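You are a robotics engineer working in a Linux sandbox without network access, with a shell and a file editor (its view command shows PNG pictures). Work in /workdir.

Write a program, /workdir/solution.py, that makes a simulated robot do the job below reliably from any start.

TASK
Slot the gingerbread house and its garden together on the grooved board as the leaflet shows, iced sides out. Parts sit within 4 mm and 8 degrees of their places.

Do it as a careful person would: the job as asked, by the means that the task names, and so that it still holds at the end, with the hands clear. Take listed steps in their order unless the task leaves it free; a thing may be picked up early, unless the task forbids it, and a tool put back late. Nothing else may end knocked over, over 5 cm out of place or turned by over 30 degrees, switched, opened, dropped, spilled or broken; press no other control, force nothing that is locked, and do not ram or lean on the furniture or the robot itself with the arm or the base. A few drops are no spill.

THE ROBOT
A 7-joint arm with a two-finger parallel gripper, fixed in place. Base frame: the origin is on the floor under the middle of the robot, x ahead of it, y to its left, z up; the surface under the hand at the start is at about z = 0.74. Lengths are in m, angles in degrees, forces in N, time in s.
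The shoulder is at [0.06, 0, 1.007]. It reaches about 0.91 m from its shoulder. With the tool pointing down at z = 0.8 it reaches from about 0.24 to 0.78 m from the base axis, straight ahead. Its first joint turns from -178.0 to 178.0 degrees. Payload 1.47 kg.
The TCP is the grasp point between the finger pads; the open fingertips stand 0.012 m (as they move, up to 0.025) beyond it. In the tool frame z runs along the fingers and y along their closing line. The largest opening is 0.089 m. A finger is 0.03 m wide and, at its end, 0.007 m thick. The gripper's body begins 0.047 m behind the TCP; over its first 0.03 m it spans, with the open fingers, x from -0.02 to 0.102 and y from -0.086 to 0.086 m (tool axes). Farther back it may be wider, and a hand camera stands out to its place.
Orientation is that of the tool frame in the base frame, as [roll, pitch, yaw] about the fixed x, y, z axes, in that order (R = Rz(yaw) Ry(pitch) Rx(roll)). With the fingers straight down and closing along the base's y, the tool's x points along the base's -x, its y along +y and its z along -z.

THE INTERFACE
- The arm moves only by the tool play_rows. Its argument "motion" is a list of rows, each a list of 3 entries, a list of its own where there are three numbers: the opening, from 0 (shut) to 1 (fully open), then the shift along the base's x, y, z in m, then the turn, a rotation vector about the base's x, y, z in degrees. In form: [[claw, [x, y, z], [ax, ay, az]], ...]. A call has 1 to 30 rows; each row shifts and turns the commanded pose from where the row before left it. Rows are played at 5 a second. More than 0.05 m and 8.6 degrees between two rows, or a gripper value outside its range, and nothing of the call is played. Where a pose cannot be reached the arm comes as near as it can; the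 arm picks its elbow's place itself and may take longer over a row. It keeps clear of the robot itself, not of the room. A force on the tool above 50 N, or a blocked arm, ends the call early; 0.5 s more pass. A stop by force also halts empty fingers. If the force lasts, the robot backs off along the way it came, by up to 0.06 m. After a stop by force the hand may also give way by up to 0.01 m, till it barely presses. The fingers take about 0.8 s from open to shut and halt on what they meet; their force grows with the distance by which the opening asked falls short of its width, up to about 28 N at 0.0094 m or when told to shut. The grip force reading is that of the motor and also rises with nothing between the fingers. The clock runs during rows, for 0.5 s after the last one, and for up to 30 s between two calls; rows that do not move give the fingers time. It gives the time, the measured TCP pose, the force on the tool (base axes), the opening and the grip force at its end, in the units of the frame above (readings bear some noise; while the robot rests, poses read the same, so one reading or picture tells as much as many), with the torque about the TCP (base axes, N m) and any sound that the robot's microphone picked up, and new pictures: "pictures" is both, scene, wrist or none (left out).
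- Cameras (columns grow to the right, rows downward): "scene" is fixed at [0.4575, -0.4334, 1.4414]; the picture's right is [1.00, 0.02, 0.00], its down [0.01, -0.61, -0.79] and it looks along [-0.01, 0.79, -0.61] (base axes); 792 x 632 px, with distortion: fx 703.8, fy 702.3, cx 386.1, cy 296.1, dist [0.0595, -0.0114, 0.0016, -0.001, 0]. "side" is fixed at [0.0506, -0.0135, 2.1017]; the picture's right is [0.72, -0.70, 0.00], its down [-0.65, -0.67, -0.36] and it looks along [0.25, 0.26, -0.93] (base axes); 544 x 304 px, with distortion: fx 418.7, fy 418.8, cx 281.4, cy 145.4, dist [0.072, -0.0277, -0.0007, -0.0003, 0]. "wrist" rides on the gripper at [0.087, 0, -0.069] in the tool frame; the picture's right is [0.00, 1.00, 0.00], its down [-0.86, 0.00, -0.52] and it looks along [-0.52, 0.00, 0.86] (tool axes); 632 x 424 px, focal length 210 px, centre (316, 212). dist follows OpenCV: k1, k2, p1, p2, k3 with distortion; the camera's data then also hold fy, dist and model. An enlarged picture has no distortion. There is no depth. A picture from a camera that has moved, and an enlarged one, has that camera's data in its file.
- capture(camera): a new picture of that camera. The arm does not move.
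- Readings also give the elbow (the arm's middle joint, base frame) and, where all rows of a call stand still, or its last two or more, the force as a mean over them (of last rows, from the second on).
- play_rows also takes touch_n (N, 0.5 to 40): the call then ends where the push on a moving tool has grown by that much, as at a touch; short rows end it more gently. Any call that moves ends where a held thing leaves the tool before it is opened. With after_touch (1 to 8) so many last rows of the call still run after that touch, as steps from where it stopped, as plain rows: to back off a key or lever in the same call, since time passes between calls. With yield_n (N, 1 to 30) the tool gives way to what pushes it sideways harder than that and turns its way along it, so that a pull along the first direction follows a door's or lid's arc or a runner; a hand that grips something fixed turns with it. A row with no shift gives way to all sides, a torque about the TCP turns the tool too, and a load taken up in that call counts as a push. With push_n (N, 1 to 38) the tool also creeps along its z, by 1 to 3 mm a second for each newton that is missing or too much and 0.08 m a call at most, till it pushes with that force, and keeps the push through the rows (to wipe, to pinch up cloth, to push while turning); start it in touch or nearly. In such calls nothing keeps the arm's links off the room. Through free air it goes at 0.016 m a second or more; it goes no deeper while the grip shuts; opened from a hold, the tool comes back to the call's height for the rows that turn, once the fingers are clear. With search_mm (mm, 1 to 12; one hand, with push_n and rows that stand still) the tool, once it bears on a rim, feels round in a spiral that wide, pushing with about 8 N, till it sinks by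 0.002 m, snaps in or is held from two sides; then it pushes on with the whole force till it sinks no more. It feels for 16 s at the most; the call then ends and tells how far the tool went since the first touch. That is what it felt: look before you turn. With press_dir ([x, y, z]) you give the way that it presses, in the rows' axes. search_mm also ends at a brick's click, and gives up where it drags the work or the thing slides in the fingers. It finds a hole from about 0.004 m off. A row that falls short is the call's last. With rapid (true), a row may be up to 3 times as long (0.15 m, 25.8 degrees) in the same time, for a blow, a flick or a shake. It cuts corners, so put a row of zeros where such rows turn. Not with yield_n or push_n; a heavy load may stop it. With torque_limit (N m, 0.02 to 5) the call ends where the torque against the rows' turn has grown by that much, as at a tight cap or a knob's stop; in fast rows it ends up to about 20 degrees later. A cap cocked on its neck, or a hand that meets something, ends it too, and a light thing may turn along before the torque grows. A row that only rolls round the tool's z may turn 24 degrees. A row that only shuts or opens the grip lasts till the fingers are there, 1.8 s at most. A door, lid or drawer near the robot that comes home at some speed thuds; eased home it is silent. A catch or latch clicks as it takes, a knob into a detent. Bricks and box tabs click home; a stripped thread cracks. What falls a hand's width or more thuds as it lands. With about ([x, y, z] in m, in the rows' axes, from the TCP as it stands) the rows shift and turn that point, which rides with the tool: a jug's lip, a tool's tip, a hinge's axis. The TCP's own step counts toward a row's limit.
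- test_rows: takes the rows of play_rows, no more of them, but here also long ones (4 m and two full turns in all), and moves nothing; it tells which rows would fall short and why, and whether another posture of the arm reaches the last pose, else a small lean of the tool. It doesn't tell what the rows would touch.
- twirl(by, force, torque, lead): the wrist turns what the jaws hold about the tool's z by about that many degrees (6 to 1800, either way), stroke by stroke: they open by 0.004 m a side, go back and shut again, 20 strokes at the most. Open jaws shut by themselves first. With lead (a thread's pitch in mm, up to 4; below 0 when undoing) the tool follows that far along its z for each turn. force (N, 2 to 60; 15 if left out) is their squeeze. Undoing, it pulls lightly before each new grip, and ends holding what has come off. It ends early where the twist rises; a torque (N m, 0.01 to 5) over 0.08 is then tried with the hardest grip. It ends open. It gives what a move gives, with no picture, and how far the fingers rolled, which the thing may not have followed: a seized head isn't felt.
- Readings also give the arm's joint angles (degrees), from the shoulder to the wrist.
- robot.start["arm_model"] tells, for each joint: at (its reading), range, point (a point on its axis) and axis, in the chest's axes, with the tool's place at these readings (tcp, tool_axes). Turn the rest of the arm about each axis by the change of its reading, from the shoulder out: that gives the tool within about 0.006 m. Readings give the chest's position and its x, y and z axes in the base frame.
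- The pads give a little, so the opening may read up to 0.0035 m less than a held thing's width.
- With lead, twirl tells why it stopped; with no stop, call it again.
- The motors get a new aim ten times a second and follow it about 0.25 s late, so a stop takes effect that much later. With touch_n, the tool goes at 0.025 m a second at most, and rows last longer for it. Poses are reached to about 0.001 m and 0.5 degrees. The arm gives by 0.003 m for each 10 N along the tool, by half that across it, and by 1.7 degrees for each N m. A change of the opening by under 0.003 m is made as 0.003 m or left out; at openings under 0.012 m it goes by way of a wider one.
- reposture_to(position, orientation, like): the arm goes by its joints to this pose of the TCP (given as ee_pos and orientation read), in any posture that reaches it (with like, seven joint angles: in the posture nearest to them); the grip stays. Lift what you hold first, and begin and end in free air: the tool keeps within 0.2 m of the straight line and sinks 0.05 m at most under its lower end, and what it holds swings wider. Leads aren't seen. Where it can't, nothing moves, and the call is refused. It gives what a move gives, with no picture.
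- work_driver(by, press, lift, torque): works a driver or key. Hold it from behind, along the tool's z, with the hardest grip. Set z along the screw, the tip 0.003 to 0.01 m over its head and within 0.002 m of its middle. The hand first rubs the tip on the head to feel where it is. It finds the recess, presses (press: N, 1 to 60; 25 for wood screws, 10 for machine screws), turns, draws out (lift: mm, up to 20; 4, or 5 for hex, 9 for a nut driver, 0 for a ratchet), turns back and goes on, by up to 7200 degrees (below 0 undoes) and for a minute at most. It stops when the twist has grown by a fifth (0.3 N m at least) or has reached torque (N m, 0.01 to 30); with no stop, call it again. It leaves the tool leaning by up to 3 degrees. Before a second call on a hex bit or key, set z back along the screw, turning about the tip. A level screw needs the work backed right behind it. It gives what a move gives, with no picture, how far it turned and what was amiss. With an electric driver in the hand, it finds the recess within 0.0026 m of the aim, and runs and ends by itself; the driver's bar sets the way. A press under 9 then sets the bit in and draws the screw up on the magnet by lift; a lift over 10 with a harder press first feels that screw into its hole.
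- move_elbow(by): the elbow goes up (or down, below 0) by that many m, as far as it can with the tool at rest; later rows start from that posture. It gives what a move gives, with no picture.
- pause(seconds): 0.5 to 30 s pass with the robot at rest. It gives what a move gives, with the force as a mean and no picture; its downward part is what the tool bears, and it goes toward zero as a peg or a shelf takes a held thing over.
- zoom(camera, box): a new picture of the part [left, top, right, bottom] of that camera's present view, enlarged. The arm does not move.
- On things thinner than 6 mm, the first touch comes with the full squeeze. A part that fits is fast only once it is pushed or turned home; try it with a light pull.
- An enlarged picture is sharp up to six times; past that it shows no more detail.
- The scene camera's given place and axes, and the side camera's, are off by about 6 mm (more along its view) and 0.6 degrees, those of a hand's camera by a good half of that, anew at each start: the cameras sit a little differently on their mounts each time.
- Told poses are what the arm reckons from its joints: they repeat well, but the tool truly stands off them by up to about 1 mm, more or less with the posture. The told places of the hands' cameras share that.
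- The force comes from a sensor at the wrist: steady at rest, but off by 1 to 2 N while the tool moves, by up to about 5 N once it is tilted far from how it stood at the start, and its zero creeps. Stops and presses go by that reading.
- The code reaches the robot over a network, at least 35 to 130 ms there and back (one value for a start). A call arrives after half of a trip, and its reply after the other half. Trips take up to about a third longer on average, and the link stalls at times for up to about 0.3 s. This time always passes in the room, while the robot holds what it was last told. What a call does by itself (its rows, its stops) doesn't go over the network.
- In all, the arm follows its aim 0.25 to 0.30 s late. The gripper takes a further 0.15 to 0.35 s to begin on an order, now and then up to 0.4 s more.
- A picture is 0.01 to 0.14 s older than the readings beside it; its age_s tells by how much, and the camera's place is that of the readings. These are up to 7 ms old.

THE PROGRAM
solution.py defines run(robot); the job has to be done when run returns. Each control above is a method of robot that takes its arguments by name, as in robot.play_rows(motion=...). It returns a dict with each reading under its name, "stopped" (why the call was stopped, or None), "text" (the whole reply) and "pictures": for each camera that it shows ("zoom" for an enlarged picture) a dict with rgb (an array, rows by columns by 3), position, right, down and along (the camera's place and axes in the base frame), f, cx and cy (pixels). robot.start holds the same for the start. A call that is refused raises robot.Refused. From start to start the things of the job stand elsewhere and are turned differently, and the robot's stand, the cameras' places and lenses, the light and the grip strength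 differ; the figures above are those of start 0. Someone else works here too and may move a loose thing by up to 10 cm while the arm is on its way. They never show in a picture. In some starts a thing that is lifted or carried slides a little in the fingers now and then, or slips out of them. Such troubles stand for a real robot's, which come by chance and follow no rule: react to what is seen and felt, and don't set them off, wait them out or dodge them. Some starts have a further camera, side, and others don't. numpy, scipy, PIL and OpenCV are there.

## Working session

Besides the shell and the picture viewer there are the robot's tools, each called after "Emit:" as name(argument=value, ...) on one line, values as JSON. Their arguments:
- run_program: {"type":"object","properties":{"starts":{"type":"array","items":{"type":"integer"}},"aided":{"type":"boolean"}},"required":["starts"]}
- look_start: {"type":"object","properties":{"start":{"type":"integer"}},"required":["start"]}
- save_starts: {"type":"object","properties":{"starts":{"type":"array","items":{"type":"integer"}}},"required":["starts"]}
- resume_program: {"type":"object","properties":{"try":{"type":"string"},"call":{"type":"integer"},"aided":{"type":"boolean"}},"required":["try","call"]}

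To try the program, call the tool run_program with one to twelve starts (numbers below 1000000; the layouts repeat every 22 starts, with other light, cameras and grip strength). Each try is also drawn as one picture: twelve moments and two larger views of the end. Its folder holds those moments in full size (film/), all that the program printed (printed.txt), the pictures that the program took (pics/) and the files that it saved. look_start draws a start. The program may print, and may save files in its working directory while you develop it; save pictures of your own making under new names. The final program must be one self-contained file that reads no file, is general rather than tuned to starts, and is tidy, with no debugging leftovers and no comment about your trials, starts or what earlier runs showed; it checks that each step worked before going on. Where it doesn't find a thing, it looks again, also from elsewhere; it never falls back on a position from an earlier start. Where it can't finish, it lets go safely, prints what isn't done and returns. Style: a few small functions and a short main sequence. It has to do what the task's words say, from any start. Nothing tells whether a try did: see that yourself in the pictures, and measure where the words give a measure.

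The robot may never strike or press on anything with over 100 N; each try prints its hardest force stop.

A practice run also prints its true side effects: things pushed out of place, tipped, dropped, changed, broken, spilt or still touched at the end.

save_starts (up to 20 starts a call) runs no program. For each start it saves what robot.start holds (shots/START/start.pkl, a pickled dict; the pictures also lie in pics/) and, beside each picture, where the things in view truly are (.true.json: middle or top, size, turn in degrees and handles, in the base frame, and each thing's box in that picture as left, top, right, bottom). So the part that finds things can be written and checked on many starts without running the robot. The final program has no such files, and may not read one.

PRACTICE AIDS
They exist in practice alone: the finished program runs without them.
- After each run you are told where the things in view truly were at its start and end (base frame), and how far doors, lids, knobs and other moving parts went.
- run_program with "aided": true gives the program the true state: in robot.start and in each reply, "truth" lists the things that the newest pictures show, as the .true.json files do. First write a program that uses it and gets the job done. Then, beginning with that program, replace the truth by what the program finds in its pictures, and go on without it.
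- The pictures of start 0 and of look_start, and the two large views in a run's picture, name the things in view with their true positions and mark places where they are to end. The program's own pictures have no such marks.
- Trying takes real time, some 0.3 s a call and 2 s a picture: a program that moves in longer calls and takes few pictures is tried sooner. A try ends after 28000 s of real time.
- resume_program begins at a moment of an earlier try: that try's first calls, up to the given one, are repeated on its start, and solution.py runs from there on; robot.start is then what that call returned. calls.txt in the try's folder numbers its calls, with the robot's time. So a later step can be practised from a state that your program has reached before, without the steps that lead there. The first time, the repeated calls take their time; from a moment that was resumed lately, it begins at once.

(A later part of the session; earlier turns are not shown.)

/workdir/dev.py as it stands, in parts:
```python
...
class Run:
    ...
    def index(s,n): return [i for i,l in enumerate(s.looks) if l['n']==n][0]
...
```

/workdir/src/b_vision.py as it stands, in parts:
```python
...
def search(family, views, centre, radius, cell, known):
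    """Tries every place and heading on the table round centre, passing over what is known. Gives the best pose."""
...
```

View /workdir/pics/v1.png

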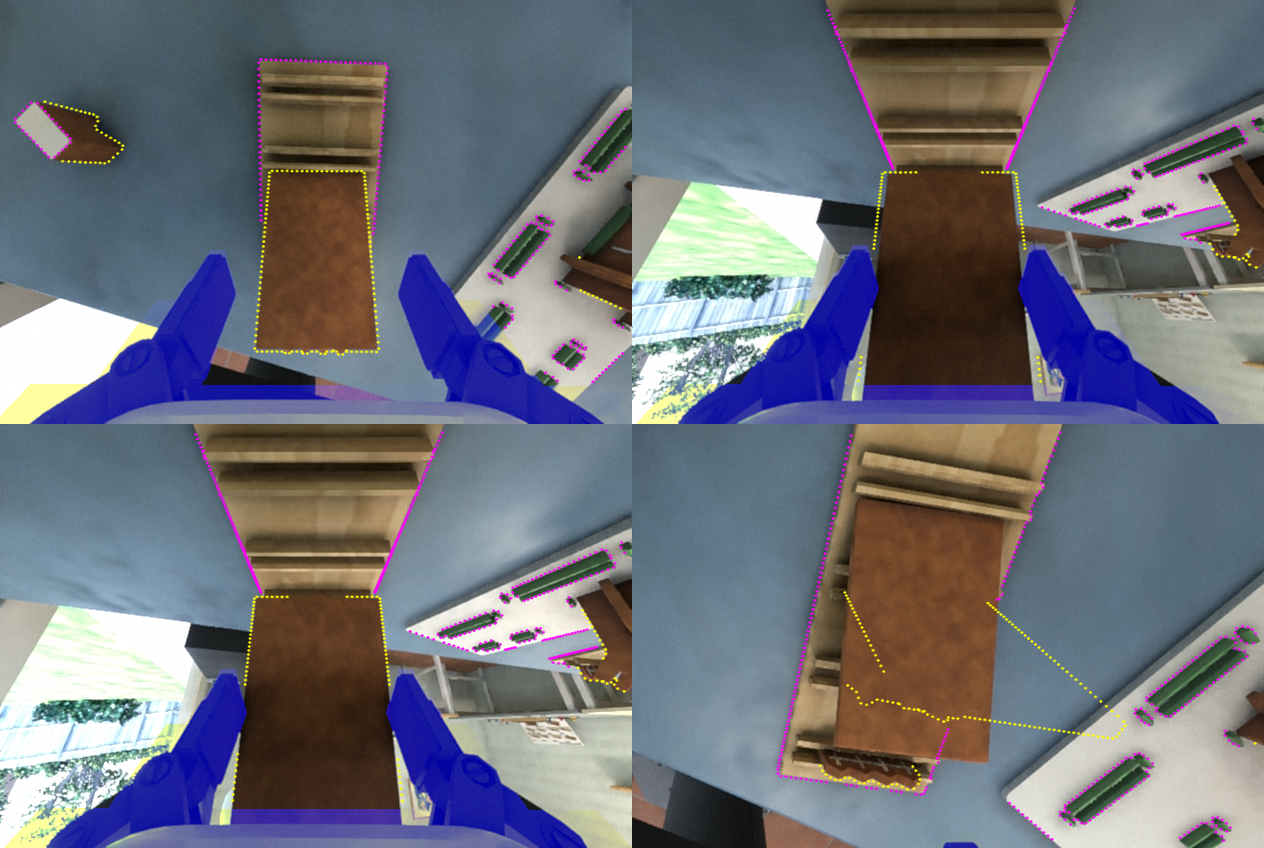

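View /workdir/pics/v2.png

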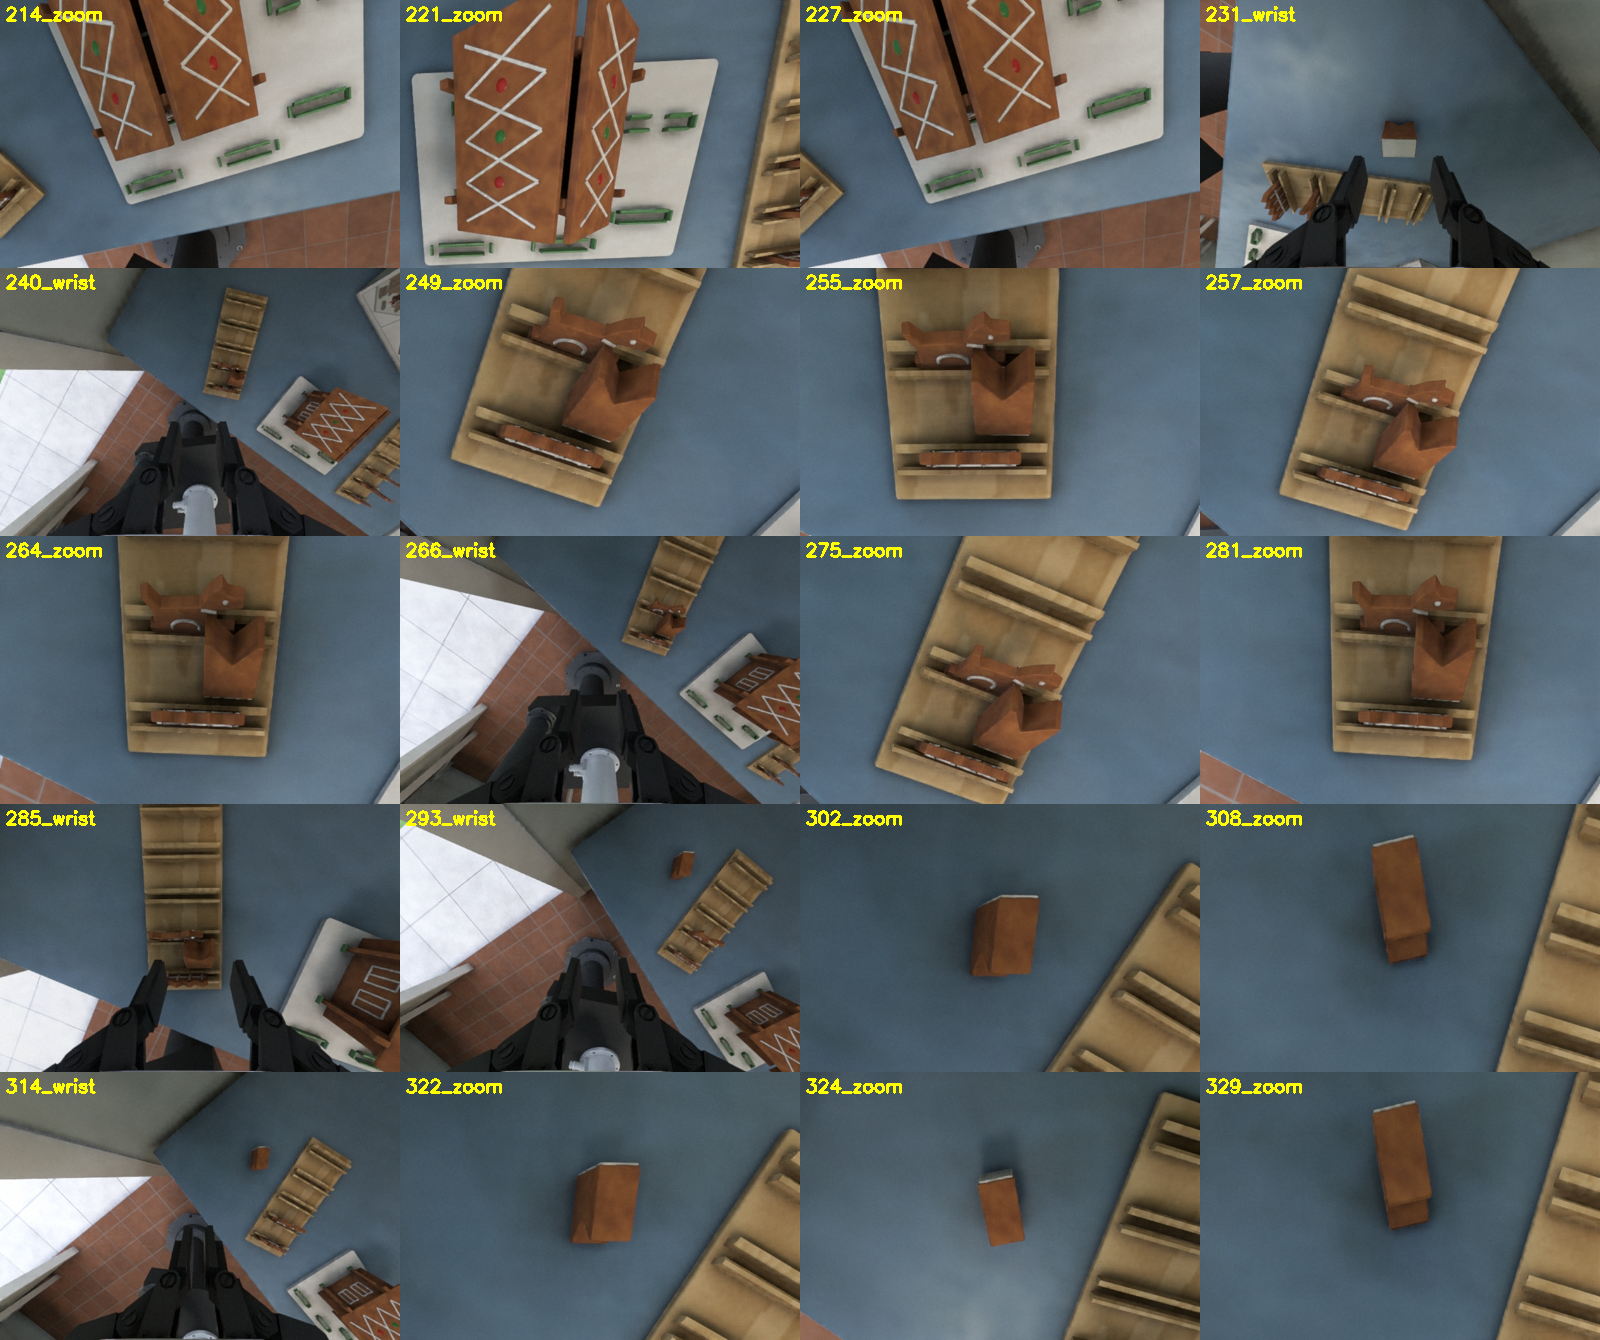

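```bash
cd /workdir && cat > t_e.py <<'EOF'
import glob,re
for f in sorted(glob.glob('runs/0[34]*/dev.log')):
    L=open(f).read().split('\n'); name=''
    for i,l in enumerate(L):
        if l.startswith('=='): name=l[3:].split(' n=')[0]
        m=re.match(r'  plan E(\d+) > (rack|board) (\d+)',l)
        if m:
            seg=[]
            for k in L[i+1:]:
                if k.startswith('  plan') or k.startswith('=='): break
                seg.append(k)
            s='\n'.join(seg)
            if 'held' not in s or 'touch' not in s: continue
            s=s[s.index('held'):]
            e=re.search(r'measure n=(\d+) (rack|board) \S+ true-est (\[.*?\]) yaw (\S+) tilt (\S+)',s)
            t=re.findall(r'(no touch|touch) n=\d+ \[(\S+) (\S+) (\S+)',s)
            c=re.findall(r'measure n=\d+ (?!rack|board)[a-z ]+ (\S+)',s)
            print(f[5:16],name,m[1],m[2],m[3],e and e.group(1,3,5),' '.join(('N' if a[0]=='n' else 'T')+'(%s,%s,%s)'%(x,y,z) for a,x,y,z in t),'conf',c[:1])
EOF
python t_e.py | cut -c1-220
```

```text
030_start2/ window gable 30 board 60 ('79', '[0.7 0.2 2.3]', '1') T(-0.3,0.3,-0.8) conf ['0.91']
030_start5/ window gable 44 board 45 ('53', '[-0.4 -0.7 2.6]', '4') T(-1.0,-0.1,-3.3) conf ['0.89']
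030_start5/ roof 20 rack 60 ('239', '[-0.0 1.4 1.7]', '90') T(11.6,1.4,-0.2) T(11.2,2.2,-0.3) T(10.9,1.7,-0.5) T(10.6,3.1,-0.4) T(10.4,0.9,-0.3) T(10.2,1.5,-0.3) conf ['0.11']
030_start6/ roof 35 rack 50 ('245', '[4.9 1.6 0.3]', '90') N(-2.7,-0.7,0.4) conf ['0.21']
032_start6/ tall tree 45 rack 40 ('378', '[-0.4 -3.4 0.6]', '6') T(0.1,-0.5,10.8) conf []
032_start6/ tall tree 34 rack 50 ('414', '[-1.0 -1.6 4.5]', '6') N(-0.4,0.1,-2.2) conf ['0.89']
033_start22 tall tree 20 rack 65 ('410', '[-0.5 -5.5 0.9]', '6') N(0.1,0.9,-1.2) conf ['0.85']
033_start25 roof 37 rack 40 ('189', '[1.8 -7.3 -0.5]', '90') T(8.9,-1.0,-0.2) T(8.9,1.6,0.1) T(8.7,-4.0,-0.6) N(-2.2,6.4,-0.4) conf ['0.11']
033_start25 fence 45 board 40 ('478', '[-0.3 -0.5 -0.3]', '1') T(-0.4,0.5,8.5) T(-0.3,3.0,-0.2) conf ['0.95']
037_start30 wall 40 rack 40 ('130', '[4.2 -1.1 -0.7]', '90') N(-2.7,0.6,-0.3) conf ['0.25']
037_start49 window gable 40 board 40 ('59', '[0.2 -1.7 -1.4]', '1') T(-1.1,-0.0,1.5) conf ['0.95']
037_start51 roof 41 rack 55 ('169', '[3.0 -1.4 0.7]', '89') T(5.2,-0.5,-0.3) N(-2.0,2.6,-0.3) conf ['0.29']
037_start52 door gable 44 rack 40 ('127', '[0.9 -0.2 0.5]', '5') T(-0.9,0.2,-0.8) conf ['0.24']
037_start52 wall 48 rack 40 ('260', '[-2.6 3.3 -1.0]', '90') T(14.6,1.6,-0.4) T(2.5,3.3,-0.1) conf ['0.56']
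037_start52 tall tree 45 rack 40 ('599', '[-1.1 -2.4 0.2]', '5') T(-0.1,-1.5,10.6) T(-0.4,2.5,8.1) T(-0.4,-4.3,10.7) T(-0.6,5.3,-0.5) conf ['0.81']
037_start54 short tree 45 rack 40 ('259', '[-0.3 -1.2 0.9]', '5') T(0.4,-0.1,-0.6) conf ['0.94']
038_start30 door gable 35 rack 50 ('77', '[0.3 -0.5 1.6]', '5') T(0.6,0.2,-1.1) conf ['0.80']
038_start30 wall 16 rack 65 ('171', '[-1.2 7.3 -0.6]', '90') T(14.2,1.1,-0.2) T(2.1,2.7,0.2) conf ['0.19']
038_start30 roof 37 rack 40 ('369', '[3.2 0.4 0.2]', '90') N(-3.1,-0.0,-0.3) conf ['0.89']
038_start46 door gable 29 board 45 ('123', '[0.4 0.3 0.2]', '1') T(0.4,-0.4,-0.3) conf ['0.93']
038_start46 fence 35 board 59 ('378', '[1.1 -1.8 -4.3]', '4') T(0.6,0.9,12.9) T(0.3,3.7,4.1) conf ['0.95']
038_start49 window gable 40 board 50 ('108', '[0.5 -6.6 0.9]', '0') T(-0.0,0.1,8.0) T(-0.4,2.6,-0.9) conf ['0.94']
038_start49 door gable 55 board 35 ('231', '[-0.6 6.2 0.4]', '0') T(0.8,0.1,8.0) T(0.8,3.6,-1.1) conf ['0.18']
038_start49 door gable 40 rack 45 ('274', '[0.1 0.7 2.4]', '5') N(0.1,-0.4,-2.6) conf ['0.93']
038_start49 tall tree 35 rack 50 ('549', '[-1.4 -1.9 2.3]', '5') N(0.3,0.0,-2.8) conf ['0.87']
038_start49 fence 60 board 34 ('677', '[0.5 1.1 0.9]', '4') T(-0.7,-1.0,3.0) T(-0.3,-0.1,1.5) conf ['0.96']
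038_start51 roof 42 rack 55 ('146', '[2.2 -1.6 1.0]', '90') T(5.8,-0.7,-0.3) T(9.7,2.4,-0.2) T(8.6,-3.6,-0.2) T(10.0,5.6,-0.1) T(8.5,-6.8,-0.5) N(-2.7,0.0,0.2) conf ['0.98']
038_start51 roof 33 rack 50 ('236', '[1.7 -0.2 -0.8]', '90') T(-1.8,-0.3,0.3) conf ['0.92']
038_start51 short tree 34 board 60 ('364', '[-0.2 0.4 2.1]', '1') N(0.5,-0.8,-1.5) conf ['0.96']
038_start51 fence 30 board 64 ('465', '[-0.1 0.0 1.0]', '4') T(0.1,-0.3,-1.3) conf ['0.94']
041_start30 door gable 40 board 45 ('105', '[-0.4 -0.3 -0.9]', '5') T(-0.3,-0.4,0.8) conf ['0.12']
041_start44 window gable 42 board 50 ('59', '[0.6 1.1 2.4]', '1') T(0.7,-0.1,-1.8) conf ['0.93']
041_start44 door gable 31 board 40 ('111', '[-0.7 0.3 -2.4]', '2') T(0.1,0.6,1.9) conf ['0.89']
041_start44 short tree 8 board 55 ('333', '[0.3 0.9 0.1]', '2') T(0.6,-0.2,-0.2) conf ['0.96']
041_start44 tall tree 30 rack 55 ('386', '[-0.7 -0.7 2.8]', '5') N(-0.3,0.2,-2.6) conf ['0.23']
041_start47 wall 40 rack 45 ('141', '[3.5 0.5 -2.5]', '90') N(-2.4,0.4,-0.4) conf ['0.95']
041_start47 roof 32 rack 50 ('256', '[1.1 1.0 -0.6]', '89') T(-1.2,-0.0,-0.4) conf ['0.92']
041_start53 door gable 39 board 50 ('82', '[0.0 1.7 -0.3]', '1') T(-0.2,-0.2,0.4) conf ['0.95']
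041_start53 wall 20 rack 60 ('158', '[5.6 2.1 -0.7]', '90') T(3.3,0.1,0.0) T(5.8,3.2,0.1) N(-2.5,-2.9,0.2) conf ['0.23']
042_start30 door gable 40 board 45 ('105', '[-0.2 -0.6 -0.8]', '5') T(-0.2,0.3,0.9) conf ['0.08']
042_start30 wall 41 rack 40 ('197', '[3.2 8.0 -0.9]', '89') T(5.8,1.2,-0.9) T(6.6,4.4,-0.1) T(4.5,-0.6,-0.3) T(6.4,4.4,-0.8) T(7.4,-5.1,-0.7) T(4.1,-2.3,-1.0) N(-3.0,-3.1,-1.1) conf ['0.17']
042_start30 roof 37 rack 40 ('426', '[2.6 8.0 0.1]', '90') T(7.7,0.9,0.1) T(7.5,4.1,0.7) T(7.7,-2.0,0.1) N(-4.5,6.1,-0.4) conf ['0.19']
042_start30 roof 21 rack 35 ('475', '[-4.4 5.3 0.0]', '90') T(-6.4,0.9,0.2) T(-6.5,3.8,0.1) T(-6.4,-2.1,0.4) N(3.6,6.0,0.3) conf ['0.07']
042_start30 roof 20 rack 35 ('524', '[-4.7 5.6 -0.1]', '90') T(-6.6,0.5,0.2) T(-6.2,3.8,0.2) T(-6.4,-1.8,0.2) N(3.7,6.1,0.0) conf ['0.15']
042_start30 roof 20 rack 35 ('573', '[3.6 5.5 0.1]', '91') T(7.7,1.2,-0.3) T(7.6,4.3,-0.0) T(7.3,-2.3,-0.2) N(-4.2,6.5,-0.0) conf ['0.16']
042_start30 roof 20 rack 35 ('622', '[-3.9 4.9 -0.8]', '91') T(-7.7,1.1,0.3) T(-7.6,4.6,-0.1) T(-7.5,-1.9,-0.2) N(3.8,6.1,0.0) conf ['0.16']
042_start30 roof 20 rack 35 ('671', '[-3.9 5.5 -0.7]', '91') T(-7.7,0.9,0.5) T(-7.6,4.3,0.1) T(-7.4,-1.6,0.1) N(4.1,6.1,0.5) conf ['0.16']
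042_start30 roof 21 rack 35 ('720', '[-3.8 5.4 -0.3]', '91') T(-8.0,1.4,0.1) T(-7.9,4.3,0.2) T(-7.9,-1.1,-0.2) N(4.0,6.5,0.2) conf ['0.18']
042_start30 roof 23 rack 35 ('769', '[4.5 4.6 0.1]', '91') T(6.9,0.9,0.1) T(6.9,3.7,-0.4) T(6.7,-1.7,0.3) N(-4.4,6.0,-0.2) conf ['0.17']
042_start30 roof 20 rack 35 ('818', '[-3.3 8.0 -0.4]', '90') T(-8.0,1.0,0.1) T(-8.1,3.9,0.1) T(-8.0,-1.6,-0.1) N(4.0,5.8,-0.2) conf ['0.07']
042_start45 roof 31 rack 50 ('173', '[-2.9 -1.3 0.6]', '89') T(-7.4,0.1,-0.4) T(-7.2,1.7,-0.2) T(-8.8,-3.7,0.1) T(-10.1,5.3,-0.3) T(-8.9,-6.3,0.5) T(-8.0,-0.3,-0.0) T(-8.1,-0.4,0.1) T(-5.7,1.3,-0.2) T(-8.8,-2.2,-0.3) T(-
042_start45 roof 26 rack 55 ('233', '[-2.8 -1.5 -0.9]', '90') T(-7.7,0.2,-0.1) N(2.1,3.2,-0.0) conf ['0.96']
042_start47 wall 39 rack 45 ('120', '[3.9 1.4 -1.8]', '90') N(-3.2,0.5,0.3) conf ['0.98']
042_start47 roof 38 rack 35 ('259', '[-3.4 -6.5 0.3]', '90') T(-8.5,-1.1,-0.2) T(-8.3,2.0,-0.1) T(-8.0,-4.5,-0.0) N(1.9,6.4,0.3) conf ['0.25']
042_start48 wall 35 rack 50 ('220', '[-2.7 0.8 0.0]', '90') N(2.3,-1.2,0.1) conf ['0.93']
042_start48 roof 23 rack 65 ('319', '[1.8 2.5 0.0]', '90') N(-2.0,-0.7,0.0) conf ['0.51']
042_start48 short tree 30 rack 55 ('485', '[1.1 0.6 0.1]', '4') T(0.8,-0.1,-0.1) conf ['0.96']
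042_start50 wall 45 rack 40 ('125', '[-4.7 0.3 -0.9]', '89') N(3.1,-0.5,0.2) conf ['0.80']
042_start50 door gable 35 rack 50 ('195', '[-0.4 6.8 -0.4]', '4') T(0.5,0.8,11.5) T(0.4,2.6,-0.8) conf ['0.14']
042_start50 door gable 24 board 30 ('262', '[-0.2 -1.7 5.5]', '1') N(-0.2,-0.1,-3.2) conf ['0.82']
042_start50 roof 31 rack 50 ('362', '[-4.4 0.9 -0.4]', '90') N(2.4,-0.8,-0.3) conf ['0.97']
047_start32 window gable 48 rack 35 ('103', '[-0.8 -6.4 -0.7]', '7') T(0.2,-0.9,11.2) T(-0.2,2.7,11.5) T(0.2,-2.6,-1.0) conf ['0.08']
047_start32 window gable 20 rack 65 ('176', '[-0.6 0.1 2.1]', '5') N(-0.3,0.5,-2.3) conf ['0.87']
047_start32 wall 35 rack 50 ('298', '[4.1 2.0 -0.8]', '90') T(-15.4,0.8,0.7) T(-3.3,2.9,0.0) conf ['0.23']
047_start49 window gable 40 board 50 ('83', '[-1.0 0.0 -2.1]', '1') T(-0.1,0.4,2.3) conf ['0.95']
047_start49 door gable 60 board 30 ('203', '[-0.2 6.9 0.6]', '0') T(1.0,-0.4,8.0) T(1.1,2.8,-0.8) conf ['0.17']
047_start49 door gable 40 rack 45 ('246', '[0.7 -0.2 1.9]', '5') T(-1.1,-0.6,-1.8) conf ['0.90']
047_start49 tall tree 37 rack 35 ('512', '[0.5 -2.3 0.0]', '4') T(0.6,-0.6,10.9) T(0.1,2.3,9.0) T(-0.1,-3.8,11.2) T(-0.2,4.3,11.3) T(-0.0,-6.7,10.7) T(-2.5,-1.0,10.8) T(2.6,-0.7,10.8) T(-0.2,0.4,10.8) T(0.1,-2.2,10.8) T(
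047_start49 tall tree 38 rack 35 ('572', '[0.2 -2.0 0.2]', '3') T(0.3,-0.7,8.9) T(0.5,1.2,10.4) T(0.2,-3.4,10.9) T(0.2,4.7,11.9) T(0.6,-6.8,10.6) T(-2.3,0.1,-0.5) conf ['0.30']
047_start49 fence 55 board 39 ('680', '[1.1 0.6 -0.3]', '5') T(-0.2,0.1,0.2) conf ['0.95']
047_start54 fence 34 board 60 ('351', '[0.9 -0.4 -5.3]', '3') T(-0.2,0.8,5.1) T(0.3,3.3,4.8) T(0.1,1.1,5.1) T(-0.0,5.6,4.2) T(0.8,0.5,5.1) T(-2.5,0.3,5.1) T(2.7,0.7,5.0) T(-0.0,1.6,5.0) T(0.2,-0.8,5.3) T(-0.1,0.1,5.3) T(
047_start54 fence 30 board 64 ('436', '[0.7 0.6 1.4]', '4') T(-0.1,-0.2,-0.7) conf ['0.94']
047_start66 window gable 37 board 40 ('290', '[-0.3 -4.9 1.5]', '1') T(-0.4,-0.0,-0.6) conf ['0.08']
047_start66 window gable 45 board 45 ('334', '[-0.1 -5.3 0.0]', '1') T(-0.4,0.1,-0.1) conf ['0.12']
047_start66 window gable 25 board 50 ('376', '[-0.6 1.4 -0.2]', '1') T(-0.2,-0.2,16.4) T(-0.4,2.9,16.2) T(-0.2,-2.7,16.3) T(-0.3,6.0,16.0) T(-0.5,-6.0,9.0) T(-2.6,-0.4,10.4) T(2.2,-0.5,9.2) T(0.2,0.7,8.8) T(0.1,-1.7,9.3)
047_start66 window gable 37 board 35 ('434', '[-1.3 1.4 1.3]', '2') T(-0.6,-0.6,15.1) T(-0.3,2.2,15.0) T(-0.3,-3.8,15.2) T(-0.6,5.6,14.8) T(-0.1,-6.5,7.8) T(-3.4,-0.4,7.7) T(2.4,-0.9,7.8) T(-0.1,1.1,7.6) T(0.3,-1.8,7.8) 
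047_start66 window gable 36 board 35 ('492', '[-0.7 0.8 0.7]', '1') T(-0.1,0.2,15.5) T(-0.4,3.0,15.3) T(-0.0,-3.0,15.5) T(-0.5,5.9,14.7) T(0.1,-5.8,7.8) T(-2.9,-0.5,7.8) T(1.9,-0.4,7.6) T(-0.5,0.7,7.5) T(-0.9,-1.9,7.8) T
047_start66 window gable 36 board 35 ('550', '[-0.6 1.3 0.9]', '1') T(-0.5,-0.6,15.7) T(-0.2,2.4,15.6) T(-0.1,-4.2,15.8) T(0.3,5.9,15.1) T(0.1,-5.9,8.2) T(-2.7,-0.6,7.9) T(2.5,-0.8,7.8) T(0.0,0.7,7.9) T(0.3,-1.9,8.2) T(0
047_start66 window gable 35 board 35 ('608', '[-0.6 0.9 1.5]', '2') T(-0.3,0.0,15.1) T(-0.4,2.9,15.1) T(-0.0,-3.0,15.1) T(-0.4,5.7,14.6) T(-0.3,-6.7,7.7) T(-2.7,-1.0,7.6) T(1.9,-0.9,7.4) T(-0.3,0.5,7.6) T(0.2,-2.2,7.5) T
047_start66 window gable 34 board 35 ('666', '[-0.9 0.8 1.6]', '1') T(-0.2,-0.4,14.5) T(-0.0,3.0,14.4) T(0.0,-2.8,14.8) T(0.3,6.2,14.0) T(-0.6,-6.0,7.0) T(-2.2,-0.6,6.9) T(2.7,-0.1,6.9) T(-0.0,1.3,6.8) T(0.1,-1.3,6.9) T(
047_start66 window gable 33 board 35 ('724', '[-0.5 1.1 0.8]', '1') T(-0.2,-0.6,15.8) T(-0.1,2.7,15.8) T(-0.1,-3.5,15.9) T(0.1,5.8,15.4) T(-0.2,-6.4,8.5) T(-2.6,0.1,8.3) T(2.3,-0.1,8.3) T(-0.1,0.9,8.3) T(0.2,-2.1,8.5) T(
047_start66 window gable 34 board 35 ('781', '[-0.9 1.5 0.9]', '2') T(0.0,-1.0,15.5) T(-0.3,2.2,15.4) T(0.1,-3.7,15.7) T(-0.1,6.0,14.9) T(0.0,-6.1,8.0) T(-2.6,0.2,8.1) T(3.1,-0.4,7.9) T(-0.3,1.3,7.8) T(-0.0,-1.4,7.8) T(0
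047_start66 window gable 35 board 35 ('839', '[-0.4 1.1 1.1]', '1') T(0.5,-0.1,15.9) T(0.2,3.3,15.7) T(-0.0,-3.1,15.6) T(-0.2,5.9,15.2) T(0.2,-6.3,8.4) T(-2.6,-0.3,8.2) T(2.0,-0.3,8.1) T(-0.1,1.2,7.9) T(0.4,-1.6,8.3) T(-
047_start66 window gable 34 board 35 ('897', '[-0.8 0.9 0.7]', '1') T(0.7,-0.3,15.4) T(0.3,2.3,15.4) T(0.5,-3.1,15.3) T(0.1,5.5,15.1) T(0.0,-5.7,8.2) T(-2.2,-0.7,7.8) T(2.8,-0.4,7.8) T(0.7,0.8,7.7) T(0.3,-1.5,7.8) T(0.1,
047_start66 window gable 33 board 35 ('955', '[-1.3 1.1 -0.2]', '1') T(0.2,-0.4,16.2) T(0.1,2.7,15.8) T(-0.3,-3.6,16.1) T(-0.3,5.8,15.4) T(0.2,-6.0,8.7) T(-3.1,-0.2,8.4) T(2.2,-0.4,8.6) T(-0.1,0.6,8.4) T(-0.3,-1.3,8.5) T
047_start68 window gable 44 board 45 ('54', '[-0.3 -0.7 -1.0]', '1') T(-0.3,-0.1,2.0) conf ['0.96']
047_start68 fence 60 board 34 ('335', '[1.1 0.8 0.1]', '4') T(0.2,0.8,0.8) conf ['0.96']
047_start70 short tree 45 rack 40 ('424', '[0.5 0.2 -2.0]', '5') T(-0.3,0.1,1.8) conf ['0.89']
047_start70 fence 45 board 59 ('522', '[-0.0 -0.4 2.6]', '1') T(-0.6,0.1,-2.5) conf ['0.93']
```

```bash
cd /workdir && cat t_adv.py
```

```text
import phys,os,dev
from phys import *
G=dev.__dict__
def play(seed,show=False):
    t,w,jobs,k,s=restore(seed); out=[]
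    t0,_,_=table_at(s,0); home={i:x.local for i,x in enumerate(t0.things)}; par={i:x.parent and t0.things.index(x.parent) for i,x in enumerate(t0.things)}
    rest={x:(t.things[par[i]] if par[i] else None,home[i]) for i,x in enumerate(t.things) if x in t.parts()}
    if any(moved(p.pose,p.middle)[2]<700 for p in t.parts()): return s,jobs[k].part.name,['FLOOR']
    def sync():
        w.sync()
        for x,(p,l) in rest.items():
            if p and p.name=='rack' and apart(p.pose@l,x.pose)[0]<6 and apart(p.pose@l,x.pose)[1]<15: x.hand_over(p,x.pose)
        for j in jobs:
            if in_place(t,j): j.part.hand_over(t.board,j.part.pose)
    def put(x,P): w.put(x,raised(P,0.3)); w.run(0.6); sync()
    def shift(t,job,away=None):
        part=job.part; strays=[j for j in jobs if j is not job and j.part.parent is None and j.part.kind!='chimney']
        plain=away is None and not strays and (part.parent and part.parent.name=='rack' and rest[part][1] is home[t.things.index(part)] or part.kind=='chimney' and jobs[k] is not job)
        if not plain:
            m=plan(t,*job,away); out.append(part.name[:4]*(job is not jobs[k])+':'+(kind(t,part,m,job.place) if m else 'none')+'*'*(away is not None))
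            if not m: return False
        if plain or out[-1].endswith('home'): put(part,t.board.pose@job.place)
        else: rest[part]=m[2][:2]; put(part,pose_of(m[2]))
        return True
    def drag_(t,job):
        part=job.part; m=plan_drag(t,part)
        if not m: return False
        start,end=m; P0=part.pose; part.dragged.append((P0,end))
        T,hit=w.stroke([shifted(start,-55*start[:3,2]),start,raised(start,-22)],touch=3,speed=25)
        if hit: T,_=w.stroke([T,shifted(T,moved(end-P0,part.middle)*(1.1,1.1,0))],press=4,speed=40)
        w.stroke([T,raised(T,8),shifted(T,8*UP-55*T[:3,2])],speed=100); w.run(.5); sync()
        out.append('drag%d/%d'%(norm(moved(end-P0,part.middle)[:2]),norm(moved(part.pose-P0,part.middle)[:2]))); return True
    def recover_(*a):
        raise Trouble('standing z%d lean %d'%(moved(a[1].part.pose,a[1].part.middle)[2],lean_of(a[1].part.pose)))
    G.update(shift_part=shift,drag=drag_,recover=recover_); t.review=t.look_round=lambda *a:None
    sync()
    try: build(t,jobs)
    except Trouble as e:
        out.append('TROUBLE '+str(e)); pickle.dump((s,k,w.d.qpos.copy()),open(f'/tmp/fall{seed+1000}.pkl','wb'))
    return s,jobs[k].part.name,out
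if __name__=='__main__':
    seeds=range(int(sys.argv[2]),252,2) if sys.argv[1]=='all' else map(int,sys.argv[1:])
    for seed in seeds:
        if not os.path.exists(f'/tmp/fall{seed}.pkl'): continue
        t0=time.time(); s,n,out=play(seed); print(seed,s,n,*out,'%.0fs'%(time.time()-t0),flush=True)
```

```bash
cd /workdir && cat > t_e.py <<'EOF'
from dev import *
import re
def cases():
  for f in sorted(glob.glob('runs/0[345]*/dev.log')):
    L=open(f).read().split('\n'); name=''; k=0
    for i,l in enumerate(L):
        m=re.match(r'  plan E(\d+) > (rack|board) (\d+)',l)
        if m:
            seg=[]
            for x in L[i+1:]:
                if x.startswith('  plan') or x.startswith('=='): break
                seg.append(x)
            s='\n'.join(seg)
            if 'held' not in s or 'touch' not in s: continue
            s=s[s.index('held'):]
            e=re.search(r'measure n=(\d+) (rack|board) \S+ ',s); k+=1
            if e and k<8: yield f.split('/')[1],int(e[1]),m,s
if __name__=='__main__':
  for d,n,m,s in cases():
    c=re.findall(r'measure n=\d+ (?!rack|board)([a-z ]+) (\S+)',s)
    idn=re.search(r'identify n=(\d+) .*?True.*? normal (\[.*?\])(.*)',s)
    e=re.search(r'true-est (\[.*?\]) yaw (\S+) tilt (\S+)',s)
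    t=re.findall(r'(no touch|touch) n=\d+ \[(\S+) (\S+) (\S+)',s)
    if c and float(c[0][1])<0.65: print(d,n,c[0],m[1],m[2],m[3],e and e.group(1,3),len(t),t[-1],'->',idn and idn.groups())
EOF
python t_e.py | cut -c1-230
```

```text
030_start5 239 ('roof', '0.11') 20 rack 60 ('[-0.0 1.4 1.7]', '90') 6 ('touch', '10.2', '1.5', '-0.3') -> ('290', '[-0.63 -0.46 0.62]', ' true-est [-0.7 0.7 -0.0] yaw 0 tilt 90')
030_start6 245 ('roof', '0.21') 35 rack 50 ('[4.9 1.6 0.3]', '90') 1 ('no touch', '-2.7', '-0.7', '0.4') -> ('274', '[0.84 -0.52 0.15]', ' true-est [41.0 25.4 14.6] yaw -113 tilt 45')
033_start25 189 ('roof', '0.11') 37 rack 40 ('[1.8 -7.3 -0.5]', '90') 4 ('no touch', '-2.2', '6.4', '-0.4') -> ('227', '[-0.95 0.00 -0.31]', ' true-est [0.2 -0.1 -0.1] yaw -0 tilt 90')
037_start30 130 ('wall', '0.25') 40 rack 40 ('[4.2 -1.1 -0.7]', '90') 1 ('no touch', '-2.7', '0.6', '-0.3') -> ('160', '[0.94 0.22 -0.26]', ' true-est [-0.9 -0.4 -0.1] yaw -0 tilt 90')
037_start51 169 ('roof', '0.29') 41 rack 55 ('[3.0 -1.4 0.7]', '89') 2 ('no touch', '-2.0', '2.6', '-0.3') -> ('201', '[0.97 0.03 -0.22]', ' true-est [-0.0 0.2 -0.4] yaw -180 tilt 90')
037_start52 127 ('door gable', '0.24') 44 rack 40 ('[0.9 -0.2 0.5]', '5') 1 ('touch', '-0.9', '0.2', '-0.8') -> ('157', '[-0.94 -0.22 0.28]', ' true-est [-0.1 0.2 0.4] yaw -1 tilt 17')
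037_start52 260 ('wall', '0.56') 48 rack 40 ('[-2.6 3.3 -1.0]', '90') 2 ('touch', '2.5', '3.3', '-0.1') -> ('292', '[0.99 0.12 0.00]', ' true-est [-0.2 0.5 -0.1] yaw -126 tilt 90')
038_start30 171 ('wall', '0.19') 16 rack 65 ('[-1.2 7.3 -0.6]', '90') 2 ('touch', '2.1', '2.7', '0.2') -> ('247', '[0.51 0.04 0.86]', ' true-est [-0.3 -0.3 -0.3] yaw -0 tilt 92')
038_start49 231 ('door gable', '0.18') 55 board 35 ('[-0.6 6.2 0.4]', '0') 2 ('touch', '0.8', '3.6', '-1.1') -> ('263', '[-0.00 -0.00 1.00]', ' true-est [-0.5 0.6 0.4] yaw 0 tilt 90')
041_start30 105 ('door gable', '0.12') 40 board 45 ('[-0.4 -0.3 -0.9]', '5') 1 ('touch', '-0.3', '-0.4', '0.8') -> ('135', '[-0.91 0.22 -0.36]', ' true-est [0.1 1.2 -0.1] yaw -0 tilt 21')
041_start44 386 ('tall tree', '0.23') 30 rack 55 ('[-0.7 -0.7 2.8]', '5') 1 ('no touch', '-0.3', '0.2', '-2.6') -> ('416', '[0.73 0.68 -0.01]', ' true-est [0.2 2.1 -0.2] yaw 2 tilt 0')
041_start53 158 ('wall', '0.23') 20 rack 60 ('[5.6 2.1 -0.7]', '90') 3 ('no touch', '-2.5', '-2.9', '0.2') -> ('193', '[-0.99 -0.09 0.07]', ' true-est [-0.3 0.1 -0.0] yaw 5 tilt 90')
042_start30 105 ('door gable', '0.08') 40 board 45 ('[-0.2 -0.6 -0.8]', '5') 1 ('touch', '-0.2', '0.3', '0.9') -> ('135', '[-0.91 0.22 -0.35]', ' true-est [0.3 0.9 -0.0] yaw -0 tilt 21')
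042_start30 197 ('wall', '0.17') 41 rack 40 ('[3.2 8.0 -0.9]', '89') 7 ('no touch', '-3.0', '-3.1', '-1.1') -> ('244', '[1.00 0.08 0.01]', ' true-est [0.2 -0.6 1.0] yaw -2 tilt 90')
042_start30 426 ('roof', '0.19') 37 rack 40 ('[2.6 8.0 0.1]', '90') 4 ('no touch', '-4.5', '6.1', '-0.4') -> ('464', '[0.49 0.05 0.87]', ' true-est [0.5 -0.3 -0.1] yaw -180 tilt 90')
042_start30 475 ('roof', '0.07') 21 rack 35 ('[-4.4 5.3 0.0]', '90') 4 ('no touch', '3.6', '6.0', '0.3') -> ('513', '[0.49 0.09 0.87]', ' true-est [0.2 0.2 0.6] yaw 180 tilt 90')
042_start30 524 ('roof', '0.15') 20 rack 35 ('[-4.7 5.6 -0.1]', '90') 4 ('no touch', '3.7', '6.1', '0.0') -> ('562', '[0.49 0.07 0.87]', ' true-est [-0.7 -0.4 -0.7] yaw 0 tilt 90')
042_start30 573 ('roof', '0.16') 20 rack 35 ('[3.6 5.5 0.1]', '91') 4 ('no touch', '-4.2', '6.5', '-0.0') -> ('611', '[0.49 0.08 0.87]', ' true-est [0.5 -0.6 -0.1] yaw 180 tilt 90')
042_start30 622 ('roof', '0.16') 20 rack 35 ('[-3.9 4.9 -0.8]', '91') 4 ('no touch', '3.8', '6.1', '0.0') -> ('660', '[0.49 0.07 0.87]', ' true-est [-0.2 -0.9 0.6] yaw -180 tilt 90')
042_start47 259 ('roof', '0.25') 38 rack 35 ('[-3.4 -6.5 0.3]', '90') 4 ('no touch', '1.9', '6.4', '0.3') -> ('297', '[-0.90 -0.31 -0.31]', ' true-est [-0.5 1.0 -0.7] yaw -179 tilt 90')
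042_start48 319 ('roof', '0.51') 23 rack 65 ('[1.8 2.5 0.0]', '90') 1 ('no touch', '-2.0', '-0.7', '0.0') -> ('349', '[-0.48 -0.88 0.05]', ' true-est [0.1 0.9 0.6] yaw 179 tilt 90')
042_start50 195 ('door gable', '0.14') 35 rack 50 ('[-0.4 6.8 -0.4]', '4') 2 ('touch', '0.4', '2.6', '-0.8') -> ('227', '[-0.49 -0.32 0.81]', ' true-est [-0.4 -0.5 1.2] yaw 1 tilt 55')
047_start32 103 ('window gable', '0.08') 48 rack 35 ('[-0.8 -6.4 -0.7]', '7') 3 ('touch', '0.2', '-2.6', '-1.0') -> ('138', '[-0.10 -0.21 -0.97]', ' true-est [-0.4 0.0 -0.7] yaw 0 tilt 104')
047_start32 298 ('wall', '0.23') 35 rack 50 ('[4.1 2.0 -0.8]', '90') 2 ('touch', '-3.3', '2.9', '0.0') -> ('330', '[-0.71 -0.71 -0.00]', ' true-est [-0.1 0.8 0.4] yaw 128 tilt 90')
047_start49 203 ('door gable', '0.17') 60 board 30 ('[-0.2 6.9 0.6]', '0') 2 ('touch', '1.1', '2.8', '-0.8') -> ('235', '[-0.00 -0.00 1.00]', ' true-est [0.2 0.3 -0.0] yaw -0 tilt 90')
047_start49 572 ('tall tree', '0.30') 38 rack 35 ('[0.2 -2.0 0.2]', '3') 6 ('touch', '-2.3', '0.1', '-0.5') -> ('616', '[0.83 0.56 -0.01]', ' true-est [0.1 0.2 -0.1] yaw 1 tilt 0')
047_start66 290 ('window gable', '0.08') 37 board 40 ('[-0.3 -4.9 1.5]', '1') 1 ('touch', '-0.4', '-0.0', '-0.6') -> ('321', '[0.00 0.01 -1.00]', ' true-est [0.7 0.4 0.2] yaw 0 tilt 91')
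047_start66 334 ('window gable', '0.12') 45 board 45 ('[-0.1 -5.3 0.0]', '1') 1 ('touch', '-0.4', '0.1', '-0.1') -> ('365', '[-0.16 0.20 -0.97]', ' true-est [0.0 -0.0 1.7] yaw 0 tilt 73')
050_start16 214 ('roof', '0.11') 47 rack 40 None 4 ('no touch', '-4.0', '5.7', '-0.4') -> ('252', '[0.46 0.17 0.87]', ' no truth')
050_start16 263 ('roof', '0.06') 20 rack 35 None 4 ('no touch', '3.4', '5.7', '0.2') -> ('301', '[0.46 0.17 0.87]', ' no truth')
050_start16 312 ('roof', '0.17') 20 rack 35 None 4 ('no touch', '3.5', '5.9', '0.3') -> ('350', '[0.46 0.18 0.87]', ' no truth')
050_start16 361 ('roof', '0.07') 20 rack 35 None 4 ('no touch', '3.7', '5.8', '0.2') -> ('399', '[0.47 0.16 0.87]', ' no truth')
050_start16 410 ('roof', '0.16') 20 rack 35 None 4 ('no touch', '2.8', '6.0', '0.2') -> ('448', '[0.46 0.17 0.87]', ' no truth')
050_start16 459 ('roof', '0.14') 21 rack 35 None 4 ('no touch', '2.9', '6.0', '-0.1') -> ('497', '[0.46 0.17 0.87]', ' no truth')
050_start16 508 ('roof', '0.09') 20 rack 35 None 4 ('no touch', '-2.9', '6.0', '0.3') -> ('546', '[0.46 0.17 0.87]', ' no truth')
```

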